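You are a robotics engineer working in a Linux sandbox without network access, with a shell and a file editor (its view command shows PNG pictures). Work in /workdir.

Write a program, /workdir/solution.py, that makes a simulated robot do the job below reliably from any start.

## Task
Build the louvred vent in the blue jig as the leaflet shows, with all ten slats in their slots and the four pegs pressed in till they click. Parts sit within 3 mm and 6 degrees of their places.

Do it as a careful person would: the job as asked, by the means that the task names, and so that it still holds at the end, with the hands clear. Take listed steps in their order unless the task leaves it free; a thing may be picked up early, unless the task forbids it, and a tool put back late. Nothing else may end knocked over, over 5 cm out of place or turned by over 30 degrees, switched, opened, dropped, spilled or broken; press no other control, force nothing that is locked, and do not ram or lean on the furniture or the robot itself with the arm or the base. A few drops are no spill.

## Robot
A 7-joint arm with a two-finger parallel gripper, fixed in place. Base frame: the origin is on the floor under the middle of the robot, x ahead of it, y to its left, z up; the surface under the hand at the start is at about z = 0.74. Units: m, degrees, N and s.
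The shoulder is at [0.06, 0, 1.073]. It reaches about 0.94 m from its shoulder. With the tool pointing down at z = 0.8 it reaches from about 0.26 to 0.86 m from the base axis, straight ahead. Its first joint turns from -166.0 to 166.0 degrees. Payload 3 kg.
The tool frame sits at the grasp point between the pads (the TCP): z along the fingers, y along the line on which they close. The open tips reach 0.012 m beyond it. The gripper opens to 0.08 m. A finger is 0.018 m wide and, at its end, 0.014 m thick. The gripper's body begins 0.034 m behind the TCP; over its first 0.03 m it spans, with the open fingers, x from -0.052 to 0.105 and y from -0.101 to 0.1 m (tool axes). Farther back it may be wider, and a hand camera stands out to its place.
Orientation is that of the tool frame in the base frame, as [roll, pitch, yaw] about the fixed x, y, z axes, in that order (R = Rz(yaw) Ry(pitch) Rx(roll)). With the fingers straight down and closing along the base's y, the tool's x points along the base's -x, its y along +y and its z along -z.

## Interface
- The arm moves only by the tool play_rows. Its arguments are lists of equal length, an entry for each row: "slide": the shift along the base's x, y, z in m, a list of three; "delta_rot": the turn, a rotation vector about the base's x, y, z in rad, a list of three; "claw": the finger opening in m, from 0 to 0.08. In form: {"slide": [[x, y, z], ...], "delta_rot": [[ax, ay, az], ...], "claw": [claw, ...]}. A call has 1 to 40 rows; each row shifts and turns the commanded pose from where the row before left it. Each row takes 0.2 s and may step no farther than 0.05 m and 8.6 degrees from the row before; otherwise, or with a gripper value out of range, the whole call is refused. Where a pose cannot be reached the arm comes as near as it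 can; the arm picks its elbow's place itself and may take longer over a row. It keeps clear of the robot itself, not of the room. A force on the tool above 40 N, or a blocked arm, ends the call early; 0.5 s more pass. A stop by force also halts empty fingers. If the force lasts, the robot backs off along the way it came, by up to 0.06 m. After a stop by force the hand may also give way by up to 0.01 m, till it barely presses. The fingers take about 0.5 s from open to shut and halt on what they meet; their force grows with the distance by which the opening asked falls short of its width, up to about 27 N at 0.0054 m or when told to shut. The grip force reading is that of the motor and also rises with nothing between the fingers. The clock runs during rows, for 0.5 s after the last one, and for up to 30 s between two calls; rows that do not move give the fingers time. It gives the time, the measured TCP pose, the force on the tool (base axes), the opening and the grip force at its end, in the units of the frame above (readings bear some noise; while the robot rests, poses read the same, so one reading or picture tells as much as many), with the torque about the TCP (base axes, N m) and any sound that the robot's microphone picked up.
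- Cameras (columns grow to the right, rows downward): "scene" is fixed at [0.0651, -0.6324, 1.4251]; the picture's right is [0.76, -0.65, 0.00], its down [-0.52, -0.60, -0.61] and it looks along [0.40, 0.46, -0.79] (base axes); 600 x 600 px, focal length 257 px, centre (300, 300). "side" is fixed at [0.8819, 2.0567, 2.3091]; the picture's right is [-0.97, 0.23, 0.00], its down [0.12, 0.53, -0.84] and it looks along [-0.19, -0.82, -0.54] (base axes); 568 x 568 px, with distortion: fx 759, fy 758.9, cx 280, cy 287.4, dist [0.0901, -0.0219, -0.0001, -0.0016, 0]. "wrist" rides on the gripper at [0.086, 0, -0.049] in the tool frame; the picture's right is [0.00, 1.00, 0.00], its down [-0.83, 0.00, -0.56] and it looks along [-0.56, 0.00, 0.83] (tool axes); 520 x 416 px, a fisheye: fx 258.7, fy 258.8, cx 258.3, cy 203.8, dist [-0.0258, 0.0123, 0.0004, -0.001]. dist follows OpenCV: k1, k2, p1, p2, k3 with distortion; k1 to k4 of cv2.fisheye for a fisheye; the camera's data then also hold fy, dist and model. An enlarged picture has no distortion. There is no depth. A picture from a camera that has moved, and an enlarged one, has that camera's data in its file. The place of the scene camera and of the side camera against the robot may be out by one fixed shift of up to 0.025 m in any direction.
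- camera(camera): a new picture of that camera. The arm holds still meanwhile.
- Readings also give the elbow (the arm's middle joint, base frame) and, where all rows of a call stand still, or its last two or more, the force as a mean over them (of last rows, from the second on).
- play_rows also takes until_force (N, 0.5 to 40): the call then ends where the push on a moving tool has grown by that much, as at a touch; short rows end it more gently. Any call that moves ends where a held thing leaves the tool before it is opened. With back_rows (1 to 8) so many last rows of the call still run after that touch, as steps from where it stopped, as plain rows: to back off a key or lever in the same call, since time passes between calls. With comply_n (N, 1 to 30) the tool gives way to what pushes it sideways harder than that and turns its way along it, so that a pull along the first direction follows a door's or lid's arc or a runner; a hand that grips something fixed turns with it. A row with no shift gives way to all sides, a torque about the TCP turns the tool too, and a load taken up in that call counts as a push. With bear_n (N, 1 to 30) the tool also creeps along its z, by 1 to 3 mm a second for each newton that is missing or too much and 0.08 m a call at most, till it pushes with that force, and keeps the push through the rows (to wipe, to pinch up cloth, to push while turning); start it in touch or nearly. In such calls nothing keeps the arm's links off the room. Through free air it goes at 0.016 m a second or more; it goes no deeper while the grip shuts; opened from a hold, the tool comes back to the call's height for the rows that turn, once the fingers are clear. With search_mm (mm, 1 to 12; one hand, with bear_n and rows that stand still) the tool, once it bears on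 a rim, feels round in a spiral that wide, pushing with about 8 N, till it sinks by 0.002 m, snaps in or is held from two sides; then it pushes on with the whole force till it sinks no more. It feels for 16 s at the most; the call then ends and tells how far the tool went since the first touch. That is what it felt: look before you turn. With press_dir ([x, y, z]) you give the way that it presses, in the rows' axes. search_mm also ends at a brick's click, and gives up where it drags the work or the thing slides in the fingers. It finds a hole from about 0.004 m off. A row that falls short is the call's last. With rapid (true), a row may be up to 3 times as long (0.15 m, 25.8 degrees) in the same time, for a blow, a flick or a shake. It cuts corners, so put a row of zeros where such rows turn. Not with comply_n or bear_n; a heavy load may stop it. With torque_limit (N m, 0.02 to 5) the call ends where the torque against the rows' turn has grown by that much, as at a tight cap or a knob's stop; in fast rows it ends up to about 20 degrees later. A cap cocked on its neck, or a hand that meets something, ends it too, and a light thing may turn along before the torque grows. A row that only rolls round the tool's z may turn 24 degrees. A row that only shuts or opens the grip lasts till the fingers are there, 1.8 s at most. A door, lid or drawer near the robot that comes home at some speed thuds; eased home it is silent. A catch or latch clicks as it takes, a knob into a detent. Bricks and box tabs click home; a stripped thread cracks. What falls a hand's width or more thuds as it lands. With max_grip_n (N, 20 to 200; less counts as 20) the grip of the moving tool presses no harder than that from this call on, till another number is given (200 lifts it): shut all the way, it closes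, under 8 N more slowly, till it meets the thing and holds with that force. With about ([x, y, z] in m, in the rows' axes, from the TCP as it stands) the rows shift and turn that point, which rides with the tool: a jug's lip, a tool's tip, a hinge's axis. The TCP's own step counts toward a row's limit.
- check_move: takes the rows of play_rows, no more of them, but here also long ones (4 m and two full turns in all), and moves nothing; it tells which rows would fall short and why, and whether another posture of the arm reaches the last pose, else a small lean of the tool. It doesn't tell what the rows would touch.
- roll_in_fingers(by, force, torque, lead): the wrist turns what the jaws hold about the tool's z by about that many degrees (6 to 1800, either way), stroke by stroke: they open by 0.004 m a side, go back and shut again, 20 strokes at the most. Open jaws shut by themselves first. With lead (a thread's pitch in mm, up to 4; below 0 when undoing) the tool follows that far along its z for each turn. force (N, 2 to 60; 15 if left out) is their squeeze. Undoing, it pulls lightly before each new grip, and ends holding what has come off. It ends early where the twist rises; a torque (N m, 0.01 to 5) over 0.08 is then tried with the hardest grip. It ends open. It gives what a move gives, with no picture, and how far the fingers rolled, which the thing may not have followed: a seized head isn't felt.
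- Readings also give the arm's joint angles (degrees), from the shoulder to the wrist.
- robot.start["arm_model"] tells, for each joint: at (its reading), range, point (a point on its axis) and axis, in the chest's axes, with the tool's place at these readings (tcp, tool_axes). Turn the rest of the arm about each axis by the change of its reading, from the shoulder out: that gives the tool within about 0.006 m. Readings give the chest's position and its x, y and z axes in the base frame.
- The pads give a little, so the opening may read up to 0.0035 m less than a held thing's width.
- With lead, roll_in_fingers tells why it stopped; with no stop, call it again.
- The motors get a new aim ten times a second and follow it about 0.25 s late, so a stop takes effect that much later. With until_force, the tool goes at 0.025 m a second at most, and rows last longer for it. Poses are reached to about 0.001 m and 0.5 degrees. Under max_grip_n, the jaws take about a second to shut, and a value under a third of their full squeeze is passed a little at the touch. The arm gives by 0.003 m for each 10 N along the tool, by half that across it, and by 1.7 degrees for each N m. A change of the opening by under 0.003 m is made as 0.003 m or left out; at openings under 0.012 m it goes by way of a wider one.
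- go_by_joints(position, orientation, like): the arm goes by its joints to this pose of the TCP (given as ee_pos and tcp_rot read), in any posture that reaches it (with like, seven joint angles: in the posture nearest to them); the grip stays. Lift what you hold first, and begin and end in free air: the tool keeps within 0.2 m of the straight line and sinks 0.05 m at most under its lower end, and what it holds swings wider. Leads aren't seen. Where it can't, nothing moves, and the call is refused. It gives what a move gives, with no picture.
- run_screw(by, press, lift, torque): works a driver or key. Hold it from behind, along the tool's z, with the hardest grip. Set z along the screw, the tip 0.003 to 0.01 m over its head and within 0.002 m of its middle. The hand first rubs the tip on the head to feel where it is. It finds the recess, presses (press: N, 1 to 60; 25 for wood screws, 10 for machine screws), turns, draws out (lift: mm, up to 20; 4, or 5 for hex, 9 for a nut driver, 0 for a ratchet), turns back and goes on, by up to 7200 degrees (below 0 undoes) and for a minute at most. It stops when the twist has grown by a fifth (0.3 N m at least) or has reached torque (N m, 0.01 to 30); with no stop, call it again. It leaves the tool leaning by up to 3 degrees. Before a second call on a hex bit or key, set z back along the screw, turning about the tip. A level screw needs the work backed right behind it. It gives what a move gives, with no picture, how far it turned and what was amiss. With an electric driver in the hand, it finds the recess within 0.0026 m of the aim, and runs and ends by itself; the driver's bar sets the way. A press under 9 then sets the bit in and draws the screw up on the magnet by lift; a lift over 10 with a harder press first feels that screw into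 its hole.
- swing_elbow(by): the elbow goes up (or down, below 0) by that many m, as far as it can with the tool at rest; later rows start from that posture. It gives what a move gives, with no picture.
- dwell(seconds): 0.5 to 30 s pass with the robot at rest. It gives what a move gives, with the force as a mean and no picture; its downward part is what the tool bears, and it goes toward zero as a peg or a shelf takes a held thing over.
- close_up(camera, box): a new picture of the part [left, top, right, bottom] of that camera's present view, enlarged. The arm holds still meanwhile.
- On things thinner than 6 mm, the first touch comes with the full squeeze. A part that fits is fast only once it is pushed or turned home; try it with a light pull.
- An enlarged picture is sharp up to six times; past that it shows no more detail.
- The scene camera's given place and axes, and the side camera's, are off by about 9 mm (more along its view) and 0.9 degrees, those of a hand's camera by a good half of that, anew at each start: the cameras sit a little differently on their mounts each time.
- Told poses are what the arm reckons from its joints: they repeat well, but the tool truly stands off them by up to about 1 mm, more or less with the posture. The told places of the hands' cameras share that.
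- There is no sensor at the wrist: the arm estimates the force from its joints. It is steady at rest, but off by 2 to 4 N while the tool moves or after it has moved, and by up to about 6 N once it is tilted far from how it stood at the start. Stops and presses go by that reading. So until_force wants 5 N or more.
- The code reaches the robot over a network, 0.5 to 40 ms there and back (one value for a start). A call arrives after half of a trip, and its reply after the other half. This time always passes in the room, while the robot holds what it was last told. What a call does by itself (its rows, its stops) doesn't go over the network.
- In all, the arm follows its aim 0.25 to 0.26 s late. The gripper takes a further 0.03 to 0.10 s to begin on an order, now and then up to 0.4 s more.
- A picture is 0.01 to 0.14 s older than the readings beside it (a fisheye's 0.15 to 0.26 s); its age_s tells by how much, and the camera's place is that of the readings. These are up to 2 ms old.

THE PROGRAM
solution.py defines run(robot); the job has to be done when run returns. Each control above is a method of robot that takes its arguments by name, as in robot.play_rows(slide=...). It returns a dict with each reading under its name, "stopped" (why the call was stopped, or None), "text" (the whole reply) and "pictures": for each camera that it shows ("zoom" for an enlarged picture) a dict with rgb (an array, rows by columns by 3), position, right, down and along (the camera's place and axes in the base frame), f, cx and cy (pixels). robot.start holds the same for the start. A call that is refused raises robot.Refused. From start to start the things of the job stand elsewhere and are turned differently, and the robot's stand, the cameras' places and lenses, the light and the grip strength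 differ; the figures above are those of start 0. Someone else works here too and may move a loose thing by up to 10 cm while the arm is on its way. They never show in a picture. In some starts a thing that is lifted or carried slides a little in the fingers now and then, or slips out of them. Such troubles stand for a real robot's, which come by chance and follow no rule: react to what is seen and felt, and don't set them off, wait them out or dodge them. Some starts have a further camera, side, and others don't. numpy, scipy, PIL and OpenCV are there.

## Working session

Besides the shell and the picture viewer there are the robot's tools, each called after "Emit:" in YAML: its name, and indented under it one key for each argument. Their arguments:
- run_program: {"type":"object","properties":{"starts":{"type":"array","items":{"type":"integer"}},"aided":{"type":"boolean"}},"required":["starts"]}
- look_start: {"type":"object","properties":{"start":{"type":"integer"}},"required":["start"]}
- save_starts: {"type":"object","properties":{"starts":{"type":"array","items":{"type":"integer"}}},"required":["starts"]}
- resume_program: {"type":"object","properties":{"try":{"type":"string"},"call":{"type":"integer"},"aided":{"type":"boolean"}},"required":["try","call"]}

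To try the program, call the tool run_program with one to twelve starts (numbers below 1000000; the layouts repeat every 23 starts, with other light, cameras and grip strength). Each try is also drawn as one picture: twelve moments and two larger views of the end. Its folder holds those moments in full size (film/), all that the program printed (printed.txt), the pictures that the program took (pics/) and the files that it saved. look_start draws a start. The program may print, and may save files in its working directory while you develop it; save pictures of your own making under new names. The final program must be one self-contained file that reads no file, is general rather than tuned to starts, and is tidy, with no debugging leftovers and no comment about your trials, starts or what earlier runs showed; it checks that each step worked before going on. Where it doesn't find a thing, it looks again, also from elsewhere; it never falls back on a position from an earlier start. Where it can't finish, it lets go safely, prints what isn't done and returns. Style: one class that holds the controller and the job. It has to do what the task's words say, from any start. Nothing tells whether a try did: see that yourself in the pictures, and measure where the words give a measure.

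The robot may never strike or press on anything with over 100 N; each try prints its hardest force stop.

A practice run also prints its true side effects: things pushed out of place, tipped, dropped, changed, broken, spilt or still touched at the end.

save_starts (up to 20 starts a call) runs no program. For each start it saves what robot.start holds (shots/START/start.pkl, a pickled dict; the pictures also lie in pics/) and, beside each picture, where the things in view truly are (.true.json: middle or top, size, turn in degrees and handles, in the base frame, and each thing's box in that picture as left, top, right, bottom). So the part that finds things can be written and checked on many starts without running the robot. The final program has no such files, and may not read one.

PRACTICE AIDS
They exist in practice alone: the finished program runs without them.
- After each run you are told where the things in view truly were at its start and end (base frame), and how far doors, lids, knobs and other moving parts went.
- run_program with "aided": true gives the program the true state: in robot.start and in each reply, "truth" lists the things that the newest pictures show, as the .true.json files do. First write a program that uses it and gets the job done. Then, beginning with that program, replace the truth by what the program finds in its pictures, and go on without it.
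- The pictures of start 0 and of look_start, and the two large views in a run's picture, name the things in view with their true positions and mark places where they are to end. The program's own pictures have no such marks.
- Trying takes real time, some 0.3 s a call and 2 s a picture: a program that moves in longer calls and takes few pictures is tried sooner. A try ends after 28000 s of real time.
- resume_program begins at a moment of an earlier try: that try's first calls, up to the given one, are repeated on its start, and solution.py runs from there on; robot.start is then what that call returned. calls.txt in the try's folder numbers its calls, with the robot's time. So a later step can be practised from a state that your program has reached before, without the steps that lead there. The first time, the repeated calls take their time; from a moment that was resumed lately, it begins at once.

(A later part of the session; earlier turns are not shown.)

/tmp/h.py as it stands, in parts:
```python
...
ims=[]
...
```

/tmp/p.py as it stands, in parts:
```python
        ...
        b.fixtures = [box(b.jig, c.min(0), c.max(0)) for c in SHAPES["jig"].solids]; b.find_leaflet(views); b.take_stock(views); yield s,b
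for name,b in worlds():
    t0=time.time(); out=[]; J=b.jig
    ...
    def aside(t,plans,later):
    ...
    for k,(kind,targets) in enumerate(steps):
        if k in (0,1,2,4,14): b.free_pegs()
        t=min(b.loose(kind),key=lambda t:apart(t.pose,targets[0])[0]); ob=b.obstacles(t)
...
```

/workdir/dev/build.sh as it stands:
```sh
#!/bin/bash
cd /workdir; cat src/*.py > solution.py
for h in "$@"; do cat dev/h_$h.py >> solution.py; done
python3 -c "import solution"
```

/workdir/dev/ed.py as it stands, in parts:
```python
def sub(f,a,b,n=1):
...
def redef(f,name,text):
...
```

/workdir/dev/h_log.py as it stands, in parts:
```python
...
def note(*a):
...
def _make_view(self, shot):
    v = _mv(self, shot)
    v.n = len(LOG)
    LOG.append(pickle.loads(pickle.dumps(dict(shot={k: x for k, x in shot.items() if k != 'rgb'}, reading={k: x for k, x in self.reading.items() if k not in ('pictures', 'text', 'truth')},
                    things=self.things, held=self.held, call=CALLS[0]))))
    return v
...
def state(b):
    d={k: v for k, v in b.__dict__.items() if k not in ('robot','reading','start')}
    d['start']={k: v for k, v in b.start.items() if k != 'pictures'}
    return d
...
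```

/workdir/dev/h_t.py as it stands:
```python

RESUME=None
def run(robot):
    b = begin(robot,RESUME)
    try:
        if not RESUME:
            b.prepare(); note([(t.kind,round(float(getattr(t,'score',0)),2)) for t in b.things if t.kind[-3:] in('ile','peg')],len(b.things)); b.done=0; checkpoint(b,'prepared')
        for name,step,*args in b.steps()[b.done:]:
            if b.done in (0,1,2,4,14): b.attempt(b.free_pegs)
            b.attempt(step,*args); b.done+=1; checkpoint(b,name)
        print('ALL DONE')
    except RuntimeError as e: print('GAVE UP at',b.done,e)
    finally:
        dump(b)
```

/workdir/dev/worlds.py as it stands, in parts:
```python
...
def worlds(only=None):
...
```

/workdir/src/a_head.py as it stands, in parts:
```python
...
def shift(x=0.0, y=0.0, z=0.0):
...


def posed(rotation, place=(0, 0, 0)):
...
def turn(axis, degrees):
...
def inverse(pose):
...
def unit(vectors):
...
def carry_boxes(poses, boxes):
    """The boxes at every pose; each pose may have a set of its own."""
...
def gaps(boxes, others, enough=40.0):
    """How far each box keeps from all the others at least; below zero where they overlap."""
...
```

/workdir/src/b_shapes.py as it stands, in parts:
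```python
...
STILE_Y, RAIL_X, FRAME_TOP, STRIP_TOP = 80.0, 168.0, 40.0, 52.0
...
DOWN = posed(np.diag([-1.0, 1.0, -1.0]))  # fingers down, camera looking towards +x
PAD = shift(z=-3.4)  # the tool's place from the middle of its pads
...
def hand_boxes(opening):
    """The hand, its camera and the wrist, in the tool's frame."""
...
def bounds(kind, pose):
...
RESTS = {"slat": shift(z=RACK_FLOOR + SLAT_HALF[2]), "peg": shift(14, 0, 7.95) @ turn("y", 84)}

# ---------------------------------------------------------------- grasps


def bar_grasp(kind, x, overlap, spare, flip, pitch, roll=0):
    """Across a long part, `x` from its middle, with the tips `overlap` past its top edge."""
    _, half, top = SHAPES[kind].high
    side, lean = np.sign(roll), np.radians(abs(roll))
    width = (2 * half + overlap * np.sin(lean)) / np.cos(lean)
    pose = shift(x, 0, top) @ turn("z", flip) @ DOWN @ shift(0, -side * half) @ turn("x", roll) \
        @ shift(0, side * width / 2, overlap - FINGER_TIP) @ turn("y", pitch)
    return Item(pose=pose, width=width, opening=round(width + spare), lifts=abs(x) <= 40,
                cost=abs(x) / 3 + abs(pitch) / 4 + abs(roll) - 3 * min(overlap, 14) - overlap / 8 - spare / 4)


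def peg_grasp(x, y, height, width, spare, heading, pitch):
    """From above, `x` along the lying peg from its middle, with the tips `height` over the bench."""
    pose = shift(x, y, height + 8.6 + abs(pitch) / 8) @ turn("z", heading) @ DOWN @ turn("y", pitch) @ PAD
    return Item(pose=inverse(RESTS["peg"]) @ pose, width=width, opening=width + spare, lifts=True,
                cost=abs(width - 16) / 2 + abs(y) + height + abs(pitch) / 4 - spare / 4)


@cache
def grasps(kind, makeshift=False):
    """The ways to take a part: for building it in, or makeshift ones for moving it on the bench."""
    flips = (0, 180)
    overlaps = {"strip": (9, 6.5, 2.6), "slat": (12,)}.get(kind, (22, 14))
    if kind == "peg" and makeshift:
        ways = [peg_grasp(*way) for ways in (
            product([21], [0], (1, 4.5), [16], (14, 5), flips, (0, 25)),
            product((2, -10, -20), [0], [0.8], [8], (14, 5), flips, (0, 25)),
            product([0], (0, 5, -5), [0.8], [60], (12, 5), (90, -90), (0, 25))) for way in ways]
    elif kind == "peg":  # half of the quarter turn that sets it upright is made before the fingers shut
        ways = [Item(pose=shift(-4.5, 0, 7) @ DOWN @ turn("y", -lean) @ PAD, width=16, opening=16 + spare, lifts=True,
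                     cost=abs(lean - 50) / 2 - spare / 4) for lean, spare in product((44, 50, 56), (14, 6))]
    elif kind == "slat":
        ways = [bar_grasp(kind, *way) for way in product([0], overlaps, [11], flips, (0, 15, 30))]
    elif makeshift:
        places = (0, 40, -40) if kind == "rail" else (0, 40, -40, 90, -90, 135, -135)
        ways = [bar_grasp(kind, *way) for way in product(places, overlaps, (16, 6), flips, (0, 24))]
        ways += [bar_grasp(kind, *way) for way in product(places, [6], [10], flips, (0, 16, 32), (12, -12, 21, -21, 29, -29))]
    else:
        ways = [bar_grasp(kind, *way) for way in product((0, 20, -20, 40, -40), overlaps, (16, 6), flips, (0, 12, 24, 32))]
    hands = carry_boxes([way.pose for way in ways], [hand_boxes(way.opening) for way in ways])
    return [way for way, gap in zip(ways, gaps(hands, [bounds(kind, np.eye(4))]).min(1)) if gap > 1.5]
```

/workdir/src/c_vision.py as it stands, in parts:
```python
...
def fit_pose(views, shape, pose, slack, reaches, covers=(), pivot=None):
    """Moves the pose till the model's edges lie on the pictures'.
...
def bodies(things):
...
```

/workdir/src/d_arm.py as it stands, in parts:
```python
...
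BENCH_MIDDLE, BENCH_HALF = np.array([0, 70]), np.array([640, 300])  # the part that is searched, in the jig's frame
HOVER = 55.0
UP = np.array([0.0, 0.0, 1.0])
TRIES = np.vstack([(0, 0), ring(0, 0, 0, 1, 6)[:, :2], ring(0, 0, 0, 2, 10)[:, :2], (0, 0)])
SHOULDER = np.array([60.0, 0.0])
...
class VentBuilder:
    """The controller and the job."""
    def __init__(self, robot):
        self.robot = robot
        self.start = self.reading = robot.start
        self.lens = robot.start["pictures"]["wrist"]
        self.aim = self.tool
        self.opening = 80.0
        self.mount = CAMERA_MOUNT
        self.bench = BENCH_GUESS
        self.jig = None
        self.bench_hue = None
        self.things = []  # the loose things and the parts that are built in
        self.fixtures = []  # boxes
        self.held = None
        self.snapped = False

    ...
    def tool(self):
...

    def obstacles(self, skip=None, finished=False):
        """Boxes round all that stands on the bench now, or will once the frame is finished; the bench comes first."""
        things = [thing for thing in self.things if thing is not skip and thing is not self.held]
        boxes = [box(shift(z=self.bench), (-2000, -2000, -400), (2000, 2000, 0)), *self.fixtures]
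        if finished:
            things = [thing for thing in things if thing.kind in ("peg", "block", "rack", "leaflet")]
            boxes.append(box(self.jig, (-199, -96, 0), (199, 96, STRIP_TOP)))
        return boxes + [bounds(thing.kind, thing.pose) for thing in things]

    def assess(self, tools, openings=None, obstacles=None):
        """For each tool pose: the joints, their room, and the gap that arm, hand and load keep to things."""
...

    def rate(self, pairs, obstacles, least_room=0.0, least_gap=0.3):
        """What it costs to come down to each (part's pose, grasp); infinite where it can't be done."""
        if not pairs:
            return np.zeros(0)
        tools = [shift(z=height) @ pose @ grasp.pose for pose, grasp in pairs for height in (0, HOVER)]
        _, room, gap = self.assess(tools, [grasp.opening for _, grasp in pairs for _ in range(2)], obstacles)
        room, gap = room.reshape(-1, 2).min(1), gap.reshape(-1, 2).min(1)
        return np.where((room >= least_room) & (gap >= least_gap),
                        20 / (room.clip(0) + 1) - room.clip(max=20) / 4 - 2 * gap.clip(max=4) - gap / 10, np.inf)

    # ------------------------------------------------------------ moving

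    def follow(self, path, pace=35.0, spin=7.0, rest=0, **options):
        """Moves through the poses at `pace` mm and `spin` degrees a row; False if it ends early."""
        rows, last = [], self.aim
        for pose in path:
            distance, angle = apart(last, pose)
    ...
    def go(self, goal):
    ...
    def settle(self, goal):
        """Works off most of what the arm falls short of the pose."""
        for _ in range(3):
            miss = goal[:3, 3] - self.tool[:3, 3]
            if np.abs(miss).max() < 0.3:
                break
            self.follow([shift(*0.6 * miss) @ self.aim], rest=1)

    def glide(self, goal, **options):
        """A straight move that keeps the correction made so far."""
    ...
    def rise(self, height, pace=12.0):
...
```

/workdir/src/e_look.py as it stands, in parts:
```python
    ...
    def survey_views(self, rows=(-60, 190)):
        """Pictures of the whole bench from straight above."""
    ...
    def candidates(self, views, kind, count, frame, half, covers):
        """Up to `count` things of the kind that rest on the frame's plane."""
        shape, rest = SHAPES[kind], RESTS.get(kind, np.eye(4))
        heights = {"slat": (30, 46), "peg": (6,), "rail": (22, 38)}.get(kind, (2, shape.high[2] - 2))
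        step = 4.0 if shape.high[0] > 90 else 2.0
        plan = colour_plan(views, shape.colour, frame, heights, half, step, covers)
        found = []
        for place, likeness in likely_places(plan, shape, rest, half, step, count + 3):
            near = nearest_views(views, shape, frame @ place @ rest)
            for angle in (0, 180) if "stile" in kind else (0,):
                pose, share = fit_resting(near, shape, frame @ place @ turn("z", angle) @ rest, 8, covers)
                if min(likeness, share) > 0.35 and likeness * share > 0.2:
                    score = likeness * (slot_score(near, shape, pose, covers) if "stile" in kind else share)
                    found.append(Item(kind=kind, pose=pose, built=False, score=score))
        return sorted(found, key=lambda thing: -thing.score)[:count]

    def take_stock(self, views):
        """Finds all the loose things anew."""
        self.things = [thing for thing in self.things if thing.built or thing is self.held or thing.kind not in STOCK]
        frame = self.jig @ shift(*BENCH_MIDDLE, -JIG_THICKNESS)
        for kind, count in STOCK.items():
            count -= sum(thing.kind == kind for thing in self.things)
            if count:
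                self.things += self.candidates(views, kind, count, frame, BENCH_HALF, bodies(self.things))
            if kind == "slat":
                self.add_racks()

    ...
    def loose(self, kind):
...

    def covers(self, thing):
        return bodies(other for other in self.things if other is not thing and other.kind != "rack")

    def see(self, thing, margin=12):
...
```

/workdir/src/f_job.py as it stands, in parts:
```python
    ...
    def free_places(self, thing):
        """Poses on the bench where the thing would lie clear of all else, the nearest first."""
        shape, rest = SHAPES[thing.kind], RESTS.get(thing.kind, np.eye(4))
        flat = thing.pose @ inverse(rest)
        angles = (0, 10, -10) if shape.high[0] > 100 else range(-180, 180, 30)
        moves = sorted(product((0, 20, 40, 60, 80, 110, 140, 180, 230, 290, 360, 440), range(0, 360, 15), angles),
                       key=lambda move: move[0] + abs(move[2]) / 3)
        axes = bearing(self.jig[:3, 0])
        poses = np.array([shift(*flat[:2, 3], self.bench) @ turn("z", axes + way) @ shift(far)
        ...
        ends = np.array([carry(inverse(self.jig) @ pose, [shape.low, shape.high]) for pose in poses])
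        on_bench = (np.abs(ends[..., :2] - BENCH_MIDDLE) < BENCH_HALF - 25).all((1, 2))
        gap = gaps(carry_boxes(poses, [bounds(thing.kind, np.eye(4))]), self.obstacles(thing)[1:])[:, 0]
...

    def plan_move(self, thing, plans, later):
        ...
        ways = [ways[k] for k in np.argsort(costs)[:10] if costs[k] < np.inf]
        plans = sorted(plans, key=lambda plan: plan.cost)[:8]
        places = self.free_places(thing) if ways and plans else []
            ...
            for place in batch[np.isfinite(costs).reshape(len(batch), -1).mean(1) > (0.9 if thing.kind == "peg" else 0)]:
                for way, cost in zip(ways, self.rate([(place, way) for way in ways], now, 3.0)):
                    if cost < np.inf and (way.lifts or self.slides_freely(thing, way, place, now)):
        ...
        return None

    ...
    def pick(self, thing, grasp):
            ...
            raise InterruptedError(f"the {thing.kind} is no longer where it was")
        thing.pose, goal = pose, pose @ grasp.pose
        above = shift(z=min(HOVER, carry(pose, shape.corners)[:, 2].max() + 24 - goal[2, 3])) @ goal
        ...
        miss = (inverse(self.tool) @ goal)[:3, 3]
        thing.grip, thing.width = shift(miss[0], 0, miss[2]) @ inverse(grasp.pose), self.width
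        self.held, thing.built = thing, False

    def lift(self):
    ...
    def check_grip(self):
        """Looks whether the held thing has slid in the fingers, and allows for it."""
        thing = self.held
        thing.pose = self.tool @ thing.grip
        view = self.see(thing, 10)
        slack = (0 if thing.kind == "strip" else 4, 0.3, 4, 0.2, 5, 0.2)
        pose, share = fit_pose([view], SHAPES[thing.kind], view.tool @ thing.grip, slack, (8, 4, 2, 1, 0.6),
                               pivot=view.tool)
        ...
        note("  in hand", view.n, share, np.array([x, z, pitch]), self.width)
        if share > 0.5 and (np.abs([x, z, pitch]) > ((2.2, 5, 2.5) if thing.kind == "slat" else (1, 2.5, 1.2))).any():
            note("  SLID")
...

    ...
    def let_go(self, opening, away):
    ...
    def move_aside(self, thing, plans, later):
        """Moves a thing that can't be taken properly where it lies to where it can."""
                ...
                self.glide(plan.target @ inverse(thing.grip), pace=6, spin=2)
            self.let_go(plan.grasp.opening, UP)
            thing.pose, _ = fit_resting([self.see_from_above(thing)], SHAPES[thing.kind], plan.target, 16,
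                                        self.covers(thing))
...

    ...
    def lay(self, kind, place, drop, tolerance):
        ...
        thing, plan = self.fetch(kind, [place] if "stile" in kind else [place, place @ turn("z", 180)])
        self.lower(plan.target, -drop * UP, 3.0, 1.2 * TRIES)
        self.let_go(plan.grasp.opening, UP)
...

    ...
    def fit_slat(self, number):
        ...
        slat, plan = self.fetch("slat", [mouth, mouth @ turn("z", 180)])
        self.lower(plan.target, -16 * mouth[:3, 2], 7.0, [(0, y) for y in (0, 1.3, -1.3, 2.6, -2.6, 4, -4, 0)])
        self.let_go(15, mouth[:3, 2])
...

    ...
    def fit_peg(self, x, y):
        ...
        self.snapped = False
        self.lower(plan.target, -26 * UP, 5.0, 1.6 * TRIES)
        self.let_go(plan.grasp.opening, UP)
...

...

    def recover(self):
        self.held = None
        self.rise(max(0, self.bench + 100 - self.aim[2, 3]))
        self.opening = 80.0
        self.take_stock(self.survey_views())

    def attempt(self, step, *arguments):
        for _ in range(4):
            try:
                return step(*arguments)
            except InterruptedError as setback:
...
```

View /tmp/a.png

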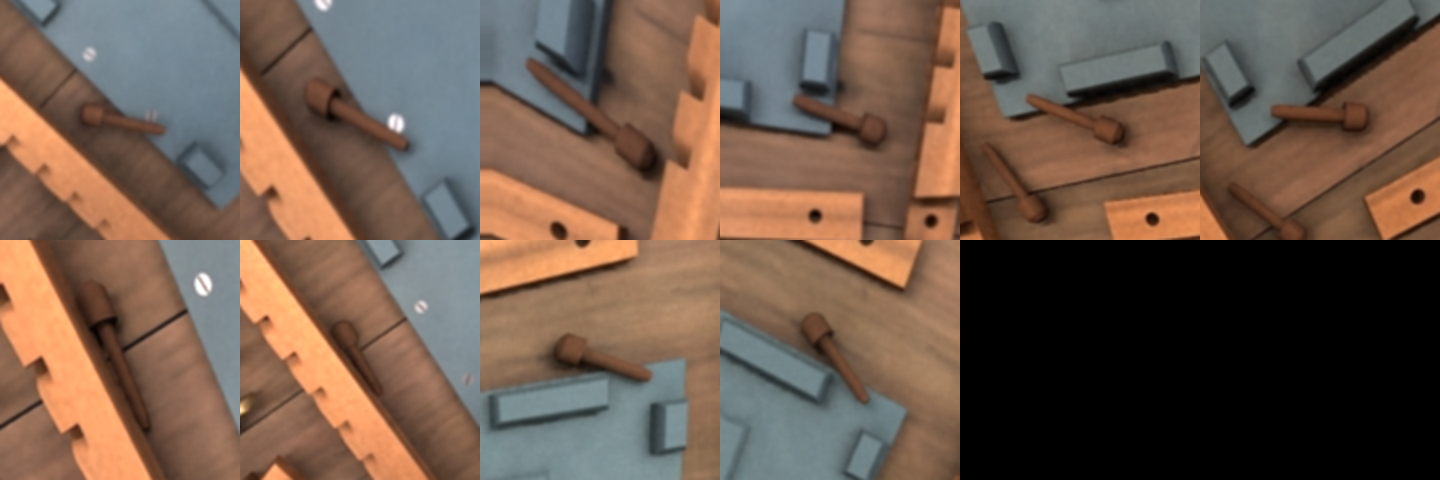

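```bash
cd /workdir && python3 - <<'E'
exec(open('dev/ed.py').read())
sub('b','''            product([21], [0], (1, 4.5), [16], (14, 5), flips, (0, 25)),
            product((2, -10, -20), [0], [0.8], [8], (14, 5), flips, (0, 25)),
            product([0], (0, 5, -5), [0.8], [60], (12, 5), (90, -90), (0, 25))) for way in ways]''',
'''            product((21, 26), [0], (1.5, 4.5), [16], (14, 4), flips, (0, -15, 15, 30, 45)),
            product((21, 26), [0], (1.5, 4.5), [19], [7], (25, -25, 155, -155), (0, -15, 15, 30, 45)),
            product((2, -6, -12), [0], (1, 2.5), [8], (14, 4), flips, (0, -15, 15, 30)),
            product([0], (0, 5, -5), [1], [60], (12, 5), (90, -90), (0, 25, 45))) for way in ways]''')
redef('b','peg_grasp','''
def peg_grasp(x, y, height, width, spare, heading, pitch):
    """From above, `x` along the lying peg from its middle, with the tips `height` over the bench."""
    lean = np.radians(abs(pitch))
    pose = shift(x, y, height + 8.6 * np.cos(lean) + 9 * np.sin(lean)) @ turn("z", heading) @ DOWN @ turn("y", pitch)
    return Item(pose=inverse(RESTS["peg"]) @ pose @ PAD, width=width, opening=width + spare, lifts=True,
                cost=4 * abs(width - 16) ** 0.5 + abs(x - 21) / 3 + abs(y) + height + abs(pitch) / 4 - spare / 4)
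''')
sub('b','''        ways += [bar_grasp(kind, *way) for way in product(places, [6], [10], flips, (0, 16, 32), (12, -12, 21, -21, 29, -29))]''',
'''        overlap, spare, rolls = (2.5, 4, (7, -7)) if kind == "strip" else (6, 10, (12, -12, 21, -21, 29, -29))
        ways += [bar_grasp(kind, *way) for way in product(places, [overlap], [spare], flips, (0, 16, 32), rolls)]''')
sub('b','''# ---------------------------------------------------------------- grasps
''','''
def level_peg(pose):
    """The same peg, rolled about its axis as RESTS has it."""
    across = unit(np.cross([0, 0, 1], pose[:3, 2]))
    return posed(np.c_[np.cross(across, pose[:3, 2]), across, pose[:3, 2]], pose[:3, 3])


# ---------------------------------------------------------------- grasps
''')
sub('d','''                self.aim = self.tool
                raise InterruptedError(f"the {self.held.kind} slipped out of the fingers")''',
'''                self.aim, lost, self.held = self.tool, self.held, None
                raise InterruptedError(f"the {lost.kind} slipped out of the fingers")''')
redef('d','rate','''
    def rate(self, pairs, obstacles, least_room=0.0, least_gap=0.3):
        """What it costs to come down to each (part's pose, grasp); infinite where it can't be done."""
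        costs = np.full(len(pairs), np.inf)
        if not pairs:
            return costs
        tools = np.array([pose @ grasp.pose for pose, grasp in pairs])
        openings = np.array([grasp.opening for _, grasp in pairs])
        fits = gaps(carry_boxes(tools, [hand_boxes(opening) for opening in openings]), obstacles, 1.0).min(1) > 0
        if fits.any():
            tools = np.vstack([tools[fits], shift(z=HOVER) @ tools[fits]])
            room, gap = np.reshape(self.assess(tools, np.tile(openings[fits], 2), obstacles)[1:], (2, 2, -1)).min(1)
            worth = room.clip(max=20) / 4 - 20 / (room.clip(0) + 1) + 2 * gap.clip(max=4) + gap / 10
            costs[fits] = np.where((room >= least_room) & (gap >= least_gap), -worth, np.inf)
        return costs
''')
sub('e','''                if min(likeness, share) > 0.35 and''','''                if kind == "peg" and gaps(bounds(kind, pose)[None], self.obstacles()[1:]) < -3:
                    pose, share = fit_pose(near, shape, pose, (4, 4, 4, 15, 15, 0), (8, 4, 2, 1), covers)
                    pose = level_peg(pose)
                if min(likeness, share) > 0.35 and''')
sub('e','BENCH_HALF, bodies(self.things))','BENCH_HALF, self.covers())')
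sub('e','def covers(self, thing):','def covers(self, thing=None):')
sub('f','''        on_bench = (np.abs(ends[..., :2] - BENCH_MIDDLE) < BENCH_HALF - 25).all((1, 2))''',
'''        extent = np.abs(ends[..., :2] - BENCH_MIDDLE).max(1)
        on_bench = (extent < np.maximum(BENCH_HALF - 25, extent[0] + 1)).all(1)''')
sub('f','''        self.held, thing.built = thing, False
''','''        thing.pose = self.tool @ thing.grip
        thing.snapshot = self.see(thing, 10)
        self.held, thing.built = thing, False
''')
sub('f','''        if share > 0.5 and (np.abs([x, z, pitch]) > ((2.2, 5, 2.5) if thing.kind == "slat" else (1, 2.5, 1.2))).any():''',
'''        if share > 0.6 and (np.abs([x, z, pitch]) > ((2.5, 8, 6) if thing.kind in ("slat", "peg") else (1.8, 3, 2.5))).any():''')
redef('f','lower','''
    def lower(self, target, way, tolerance, offsets=((0, 0),), force=9):
        """Takes the held thing along `way` to the target; where it meets a rim it tries a little aside."""
        def tool_at(share, offset=(0, 0)):
            return shift(*self.jig[:3, :2] @ offset - share * way) @ target @ inverse(self.held.grip)

        self.go(shift(z=25) @ tool_at(1))
        self.check_grip()
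        length, share = np.linalg.norm(way), 1.0
        for offset in offsets:
            self.glide(tool_at(share, offset), pace=6, until_force=12)
            self.settle(tool_at(share, offset))
            self.glide(tool_at(-1 / length, offset), pace=2, until_force=force)
            short = (tool_at(0, offset) - self.tool)[:3, 3] @ way / length
            note("  down", offset, short, self.reading["force"])
            if short < tolerance:
                return True
            share = (short + 3) / length
            self.glide(tool_at(share, offset), pace=3)
        return False

    def insert(self, *arguments):
        if not self.lower(*arguments):
            raise InterruptedError(f"the {self.held.kind} did not go into its place")
''')
sub('d','''            if np.abs(miss).max() < 0.3:''','''            if not 0.3 < np.abs(miss).max() < 4:''')
sub('f','self.lower(plan.target, -drop * UP, 3.0, 1.2 * TRIES)','self.insert(plan.target, -drop * UP, drop / 3.3, 1.2 * TRIES, 12)')
sub('f','self.lower(plan.target, -16 * mouth[:3, 2], 7.0, [(0, y) for y in (0, 1.3, -1.3, 2.6, -2.6, 4, -4, 0)])','self.insert(plan.target, -16 * mouth[:3, 2], 4.0, [(0, y) for y in (0, 1.3, -1.3, 2.6, -2.6, 4, -4, 0)])')
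sub('f','self.lower(plan.target, -26 * UP, 5.0, 1.6 * TRIES)','self.insert(plan.target, -26 * UP, 5.0, 1.6 * TRIES, 7)')
sub('f','thing.pose, goal = pose, pose @ grasp.pose','thing.home, thing.grasp, goal = pose, grasp, pose @ grasp.pose')
redef('f','free_pegs','''
    def make_room(self):
        """Pegs and strips that the frame or their neighbours would hem in are moved while that is possible."""
        for thing in self.loose("peg") + self.loose("strip"):
            later = self.obstacles(thing, STRIP_TOP if thing.kind == "peg" else FRAME_TOP)
            plans = [Item(grasp=way, cost=way.cost) for way in grasps(thing.kind)]
            if np.isinf(self.rate([(thing.pose, plan.grasp) for plan in plans], later, 3.0)).all():
                self.move_aside(thing, plans, later)
''')
sub('d','def obstacles(self, skip=None, finished=False):','def obstacles(self, skip=None, frame_height=None):')
sub('d','or will once the frame is finished; the bench comes first.','or will once the frame is built; the bench first.')
sub('d','        if finished:','        if frame_height:')
sub('d','(199, 96, STRIP_TOP)','(199, 96, frame_height)')
redef('f','recover','''
    def recover(self):
        """Puts back what the hand still holds, and looks at the whole bench again."""
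        self.rise(max(0, self.bench + 110 - self.aim[2, 3]))
        if self.held:
            self.lower(self.held.home, -16 * UP, 4.0, TRIES)
            self.let_go(self.held.grasp.opening, UP)
        self.opening = 80.0
        self.take_stock(self.survey_views())
''')
sub('dev/h_t.py','free_pegs','make_room')
sub('dev/h_log.py','''things=self.things, held=self.held, call''','''things=[lite(t) for t in self.things], held=self.held and lite(self.held), call''')
sub('dev/h_log.py','''_mv = ''','''def lite(t): return Item(**{k:v for k,v in t.__dict__.items() if k!='snapshot'})
TRUTH=[None]
_cg=VentBuilder.check_grip
def _check(self):
    t=self.held; c=bounds(t.kind,self.tool@t.grip)[:,3]; r=_cg(self)
    if TRUTH[0] and t.kind!='peg':
        x=min(TRUTH[0],key=lambda x:np.linalg.norm(1000*np.array(x['centre'])-c)); d=self.tool[:3,:3].T@(1000*np.array(x['centre'])-c)
        note('  TRUE-BIG' if np.linalg.norm(d)>2.5 else '  true',t.kind,d,x['tilt'],np.diff(x['foot_top_z'])*1000)
    return r
VentBuilder.check_grip=_check
_mv = ''')
sub('dev/h_log.py','''            extra=[''','''            if r.get('truth'): TRUTH[0]=r['truth'] if isinstance(r['truth'],list) else r['truth']['things']
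            extra=[''')
sub('dev/h_log.py','''    d['start']=''','''    for t in b.things:
        if t is not b.held: t.__dict__.pop('snapshot',None)
    d['start']=''')
s=open('/tmp/p.py').read(); s="exec(open('/workdir/dev/worlds.py').read())\n"+s[s.index('for name,b in worlds'):].replace('free_pegs','make_room'); open('dev/plansim.py','w').write(s)
E
python3 dev/plansim.py
```

```text
0 6 0:peg(372,199,-43)->X 0:peg(-308,177,101)->(-323,191,-18)w16 0:peg(-413,211,-65)->(-431,201,-155)w16 0:peg(342,95,-2)->(306,-39,-92)w60 1:peg(372,199,-43)->X 2:peg(372,199,-43)->X 4:peg(372,199,-43)->X 14:peg(372,199,-43)->X 19:peg(372,199,-43)->X FAIL 19 peg 6
1 6 0:peg(-452,3,-24)->(-452,23,-24)w16 0:peg(270,-8,-77)->(289,-13,42)w16 2:rail(-453,195,177)->(-325,68,177)w41
2 6 0:peg(206,-138,157)->(191,-196,-22)w8 0:peg(-121,162,-142)->(-111,179,157)w16 0:peg(547,-37,-105)->(547,-37,-135)w16
3 6 0:peg(-138,245,-167)->(-166,217,-167)w60 0:peg(-390,201,109)->(-408,191,-160)w16 0:peg(285,66,-173)->(285,66,-53)w16
4 7 0:peg(-230,148,-36)->(-31,263,-36)w8 0:strip(-18,-182,178)->X 1:strip(-18,-182,178)->X 2:strip(-18,-182,178)->X 4:strip(-18,-182,178)->X 14:strip(-18,-182,178)->X 14:strip(-18,-182,178)->X FAIL 14 strip 240
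5 5 0:peg(-453,197,-2)->(-492,186,-2)w16 0:peg(223,17,-57)->X 1:peg(223,17,-57)->X 2:peg(223,17,-57)->X 4:peg(223,17,-57)->X 14:peg(223,17,-57)->X 18:peg(223,17,-57)->X FAIL 18 peg 6
6 6 0:peg(-190,209,-136)->(-190,209,-166)w16 0:peg(-325,201,-122)->(-342,211,-2)w16 0:peg(494,155,86)->X 1:peg(494,155,86)->X 2:peg(494,155,86)->X 4:peg(494,155,86)->X 14:peg(494,155,86)->X 19:peg(494,155,86)->X FAIL 19 peg 6
7 6 0:peg(-227,-141,-42)->(-337,-141,-72)w16 0:peg(173,128,150)->X 1:peg(173,128,150)->X 2:peg(173,128,150)->X 4:peg(173,128,150)->X 14:peg(173,128,150)->X 18:peg(173,128,150)->X FAIL 18 peg 6
8 6 0:peg(346,284,-3)->X 0:peg(-115,244,-171)->(114,244,-21)w60 0:peg(-390,233,-106)->(-390,233,-166)w16 1:peg(346,284,-3)->X 2:peg(346,284,-3)->X 4:peg(346,284,-3)->X 14:peg(346,284,-3)->X 19:peg(346,284,-3)->X FAIL 19 peg 6
9 6 0:peg(-160,143,2)->(-160,253,-147)w60 0:strip(-18,-140,178)->X 1:strip(-18,-140,178)->X 2:strip(-18,-140,178)->X 4:strip(-18,-140,178)->X 14:strip(-18,-140,178)->X
10 11 0:peg(-17,238,176)->(2,238,-153)w16 0:peg(330,18,-27)->(510,18,-57)w8 0:strip(0,-136,1)->(113,288,1)w30 3:rail(506,234,160)->(400,205,160)w41
11 12 0:peg(408,235,-31)->X 0:peg(-333,185,162)->(-333,185,12)w16 0:peg(-405,89,-21)->(-457,119,-81)w60 0:peg(262,-23,-95)->X 1:peg(408,235,-31)->X 1:peg(262,-23,-95)->X 2:peg(408,235,-31)->X 2:peg(262,-23,-95)->(282,-23,-65)w16 4:peg(408,235,-31)->(268,235,-61)w60
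12 7 0:peg(312,180,55)->(326,195,145)w16 0:peg(82,318,-60)->(82,318,-30)w16 0:peg(-169,-124,-22)->X 0:strip(9,-179,3)->(123,245,3)w30 1:peg(-169,-124,-22)->X 2:peg(-169,-124,-22)->X 4:peg(-169,-124,-22)->X 14:peg(-169,-124,-22)->X 16:peg(-169,-124,-22)->X FAIL 16 peg 6
```

```bash
cd /workdir && cat > /tmp/s.py <<'E'
exec(open('/workdir/dev/worlds.py').read())
C={0:[(372,199)],4:[(-18,-182)],5:[(223,17)],6:[(494,155)],7:[(173,128)],8:[(346,284)],9:[(-18,-140)],12:[(-169,-124),(9,-179)]}
for s,b in worlds(C):
    for c in C[s]:
        t=min(b.things,key=lambda t:np.linalg.norm((inverse(b.jig)@t.pose)[:2,3]-c))
        ways=grasps(t.kind,True); ob=b.obstacles(t)
        j,room,gap=b.assess([t.pose@w.pose for w in ways],[w.opening for w in ways],ob)
        cost=b.rate([(t.pose,w) for w in ways],ob)
        print(s,t.kind,c,len(ways),'reach',(room>=0).sum(),room.max().round(1),'gap',(gap>.3).sum(),gap.max().round(1),'both',np.isfinite(cost).sum(),'places',len(b.free_places(t)), 'r',np.linalg.norm(t.pose[:2,3]-SHOULDER).round())
print(b.start['arm_model']['range'])
E
python3 /tmp/s.py
```

```text
0 peg (372, 199) 164 reach 12 26.3 gap 0 -2.5 both 0 places 991 r 826.0
4 strip (-18, -182) 252 reach 169 23.3 gap 252 9.4 both 67 places 36 r 222.0
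5 peg (223, 17) 164 reach 158 60.4 gap 0 -6.3 both 0 places 186 r 589.0
6 peg (494, 155) 164 reach 6 14.0 gap 47 4.7 both 0 places 1078 r 856.0
7 peg (173, 128) 164 reach 158 60.0 gap 0 0.1 both 0 places 198 r 587.0
8 peg (346, 284) 164 reach 0 -1.0 gap 3 4.6 both 0 places 724 r 888.0
9 strip (-18, -140) 252 reach 252 34.0 gap 24 1.8 both 22 places 36 r 309.0
12 peg (-169, -124) 164 reach 164 36.0 gap 0 -6.1 both 0 places 30 r 320.0
12 strip (9, -179) 252 reach 194 28.0 gap 240 9.4 both 158 places 35 r 265.0
[[-164.0, 164.0], [-99.0, 99.0], [-164.0, 164.0], [6.0, 174.0], [-164.0, 164.0], [-33.0, 179.0], [-209.0, 119.0]]
```

```bash
cd /workdir && python3 - <<'E'
exec(open('dev/ed.py').read())
redef('b','peg_grasp','''
def peg_grasp(along, depth, spare, heading, pitch, skew=0):
    """From above a lying peg, `along` its axis, with the tips `depth` below that.

    A grasp across the shaft may begin skewed: the shaft then swings into line with the pads.
    """
    width = 60 if heading % 180 else 16 if along > 0 else 8
    lean, slant = np.radians(np.abs([pitch, skew]))
    pose = shift(z=along) @ turn("y", -90) @ shift(z=8.6 * np.cos(lean) + 9 * np.sin(lean) - depth) \\
        @ turn("z", heading + skew) @ DOWN @ turn("y", pitch) @ PAD
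    return Item(pose=pose, width=width, opening=round(width / np.cos(slant) + 18 * np.tan(slant) + spare), lifts=True,
                shut=peg_grasp(along, depth, spare, heading, pitch) if skew else None,
                cost=4 * abs(width - 16) ** 0.5 + abs(along - 7) / 3 - depth + (abs(pitch) + abs(skew) - spare) / 4)
''')
redef('b','grasps','''
def grasps(kind, makeshift=False):
    """The ways to take a part: for building it in, or makeshift ones for moving it on the bench."""
    flips, pitches = (0, 180), (0, -15, 15, 30, 45)
    if kind == "peg" and makeshift:
        return [peg_grasp(*way) for way in (*product((7, 12), (6.5, 4, 2.5), (14, 4), flips, pitches),
                                            *product((-12, -20, -28), (4, 2.5), (14, 4), flips, pitches, (0, 25, -25, 50, -50)),
                                            *product([-14], (6, 4.5), (12, 5), (90, -90), pitches))]
    if kind == "peg":  # half of the quarter turn that sets it upright is made before the fingers shut
        return [Item(pose=shift(-4.5, 0, 7) @ DOWN @ turn("y", -lean) @ PAD, width=16, opening=16 + spare, shut=None,
                     cost=abs(lean - 50) / 2 - spare / 4) for lean, spare in product((44, 50, 56), (14, 6))]
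    overlaps = {"strip": (9, 6.5, 2.6), "slat": (12,)}.get(kind, (22, 14))
    if kind == "slat":
        ways = [bar_grasp(kind, *way) for way in product([0], overlaps, [11], flips, (0, 15, 30))]
    elif makeshift:
        places = (0, 40, -40) if kind == "rail" else (0, 40, -40, 90, -90, 135, -135)
        ways = [bar_grasp(kind, *way) for way in product(places, overlaps, (16, 6), flips, (0, 24))]
        overlap, spare, rolls = (2.5, 4, (7, -7)) if kind == "strip" else (6, 10, (12, -12, 21, -21, 29, -29))
        ways += [bar_grasp(kind, *way) for way in product(places, [overlap], [spare], flips, (0, 16, 32), rolls)]
    else:
        ways = [bar_grasp(kind, *way) for way in product((0, 20, -20, 40, -40), overlaps, (16, 6), flips, (0, 12, 24, 32))]
    hands = carry_boxes([way.pose for way in ways], [hand_boxes(way.opening) for way in ways])
    return [way for way, gap in zip(ways, gaps(hands, [bounds(kind, np.eye(4))]).min(1)) if gap > 1.5]
''')
sub('b','lifts=abs(x) <= 40,','lifts=abs(x) <= 40, shut=None,')
sub('f','''        plans = sorted(plans, key=lambda plan: plan.cost)[:8]''','''        plans = sorted(plans, key=lambda plan: plan.cost)[::len(plans) // 20 + 1]''')
sub('f','''[(place, way) for way in ways], now, 3.0)''','''[(place, way.shut or way) for way in ways], now, 3.0)''')
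sub('f','''shift(miss[0], 0, miss[2]) @ inverse(grasp.pose), self.width''','''shift(miss[0], 0, miss[2]) @ inverse((grasp.shut or grasp).pose), self.width''')
sub('f','thing.home, thing.grasp, goal = pose, grasp, pose @ grasp.pose','thing.home, thing.grasp, goal = pose, grasp.shut or grasp, pose @ grasp.pose')
sub('f','inverse((grasp.shut or grasp).pose)','inverse(thing.grasp.pose)')
sub('f','''            self.let_go(plan.grasp.opening, UP)
            thing.pose, _''','''            self.let_go(thing.grasp.opening, UP)
            thing.pose, _''')
E
rm dev/worlds.pkl; python3 dev/plansim.py;  python3 /tmp/s.py
```

```text
0 8 0:peg(372,199,-43)->(353,194,166)w8 0:peg(-308,177,101)->(-323,191,-18)w16 0:peg(-413,211,-65)->(-428,196,-155)w16 0:peg(342,95,-2)->X 1:peg(342,95,-2)->X 2:peg(342,95,-2)->X 4:peg(342,95,-2)->(282,95,-62)w8
1 7 0:peg(-452,3,-24)->(-452,23,-24)w16 0:peg(270,-8,-77)->(289,-13,42)w16 2:rail(-453,195,177)->(-442,157,87)w38
2 7 0:peg(206,-138,157)->(196,-156,7)w8 0:peg(-121,162,-142)->(-111,179,157)w16 0:peg(547,-37,-105)->(547,-37,-135)w16
3 7 0:peg(-138,245,-167)->(-166,217,-167)w8 0:peg(-390,201,109)->(-408,191,-160)w16 0:peg(285,66,-173)->(285,66,-53)w16
4 9 0:peg(-230,148,-36)->(-31,263,-36)w16 0:strip(-18,-182,178)->X 1:strip(-18,-182,178)->X 2:strip(-18,-182,178)->X 4:strip(-18,-182,178)->X 14:strip(-18,-182,178)->X 14:strip(-18,-182,178)->(87,-153,178)w30drag
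5 7 0:peg(-453,197,-2)->(-453,217,-32)w16 0:peg(-223,107,169)->(-513,107,169)w16 0:peg(223,18,-57)->(187,154,2)w8
6 13 0:peg(-190,209,-136)->(-190,209,-166)w16 0:peg(-325,201,-122)->(-342,211,-2)w16 0:peg(494,155,86)->(569,-124,116)w8
7 7 0:peg(-227,-141,-42)->(-337,-141,-72)w16 0:peg(173,126,145)->(209,261,145)w16
8 14 0:peg(346,284,-3)->X 0:peg(-115,244,-171)->(106,304,-51)w8 0:peg(-390,233,-106)->(-407,243,-166)w16 1:peg(346,284,-3)->X 2:peg(346,284,-3)->(225,214,-33)w8
9 6 0:peg(-160,143,2)->(-188,249,-147)w16 0:strip(-18,-140,178)->(58,-160,178)w30
10 8 0:peg(-17,238,176)->(2,238,-153)w16 0:peg(330,18,-27)->(510,18,-57)w8 0:strip(0,-136,1)->(113,288,1)w30 3:rail(506,234,160)->(506,234,-139)w41
11 10 0:peg(408,235,-31)->X 0:peg(-333,185,162)->(-333,185,12)w16 0:peg(-405,89,-21)->(-457,119,-81)w8 0:peg(262,-23,-95)->X 1:peg(408,235,-31)->X 1:peg(262,-23,-95)->X 2:peg(408,235,-31)->X 2:peg(262,-23,-95)->(282,-23,-65)w16 4:peg(408,235,-31)->X 14:peg(408,235,-31)->X 19:peg(408,235,-31)->X FAIL 19 peg 6
12 7 0:peg(312,180,55)->(326,195,145)w16 0:peg(82,318,-60)->(82,318,-30)w16 0:peg(-170,-122,-27)->(-350,189,2)w8 0:strip(9,-179,3)->(67,-194,-6)w30
0 peg (372, 199) 760 reach 114 31.9 gap 57 4.0 both 15 places 991 r 826.0
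4 strip (-18, -182) 252 reach 169 23.3 gap 252 9.4 both 67 places 36 r 222.0
5 peg (223, 17) 760 reach 744 60.9 gap 38 2.7 both 38 places 186 r 590.0
6 peg (494, 155) 760 reach 112 30.0 gap 118 7.3 both 7 places 1078 r 856.0
7 peg (173, 128) 760 reach 756 61.2 gap 39 3.3 both 39 places 192 r 586.0
8 peg (346, 284) 760 reach 26 14.5 gap 36 5.8 both 0 places 724 r 888.0
9 strip (-18, -140) 252 reach 252 34.0 gap 24 1.8 both 22 places 36 r 309.0
12 peg (-169, -124) 760 reach 640 36.9 gap 30 3.1 both 26 places 28 r 321.0
12 strip (9, -179) 252 reach 194 28.0 gap 240 9.4 both 158 places 35 r 265.0
[[-164.0, 164.0], [-99.0, 99.0], [-164.0, 164.0], [6.0, 174.0], [-164.0, 164.0], [-33.0, 179.0], [-209.0, 119.0]]
```

```bash
cd /workdir && python3 - <<'E'
exec(open('dev/ed.py').read())
sub('b','def peg_grasp(along, depth, spare, heading, pitch, skew=0):','def peg_grasp(along, depth, spare, heading, pitch, skew=0, aside=0):')
sub('b','pose = shift(z=along) @ turn("y", -90)','pose = shift(0, aside, along) @ turn("y", -90)')
sub('b','abs(along - 7) / 3 - depth','abs(along - 7) / 3 + abs(aside) - depth')
sub('b','(90, -90), pitches))]','(90, -90), pitches, [0], (0, 5, -5)))]')
E
sed -i 's/in worlds():/in worlds([int(a) for a in sys.argv[1:]]):/' dev/plansim.py; python3 dev/plansim.py 0 11; bash dev/build.sh log t; rm -f notes.txt
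```

```text
0 8 0:peg(372,199,-43)->(353,194,166)w8 0:peg(-308,177,101)->(-323,191,-18)w16 0:peg(-413,211,-65)->(-428,196,-155)w16 0:peg(342,95,-2)->X 1:peg(342,95,-2)->X 2:peg(342,95,-2)->X 4:peg(342,95,-2)->(282,95,-62)w8
11 10 0:peg(408,235,-31)->X 0:peg(-333,185,162)->(-333,185,12)w16 0:peg(-405,89,-21)->(-457,119,-81)w8 0:peg(262,-23,-95)->X 1:peg(408,235,-31)->X 1:peg(262,-23,-95)->X 2:peg(408,235,-31)->X 2:peg(262,-23,-95)->(282,-23,-65)w16 4:peg(408,235,-31)->X 14:peg(408,235,-31)->X 19:peg(408,235,-31)->X FAIL 19 peg 6
```

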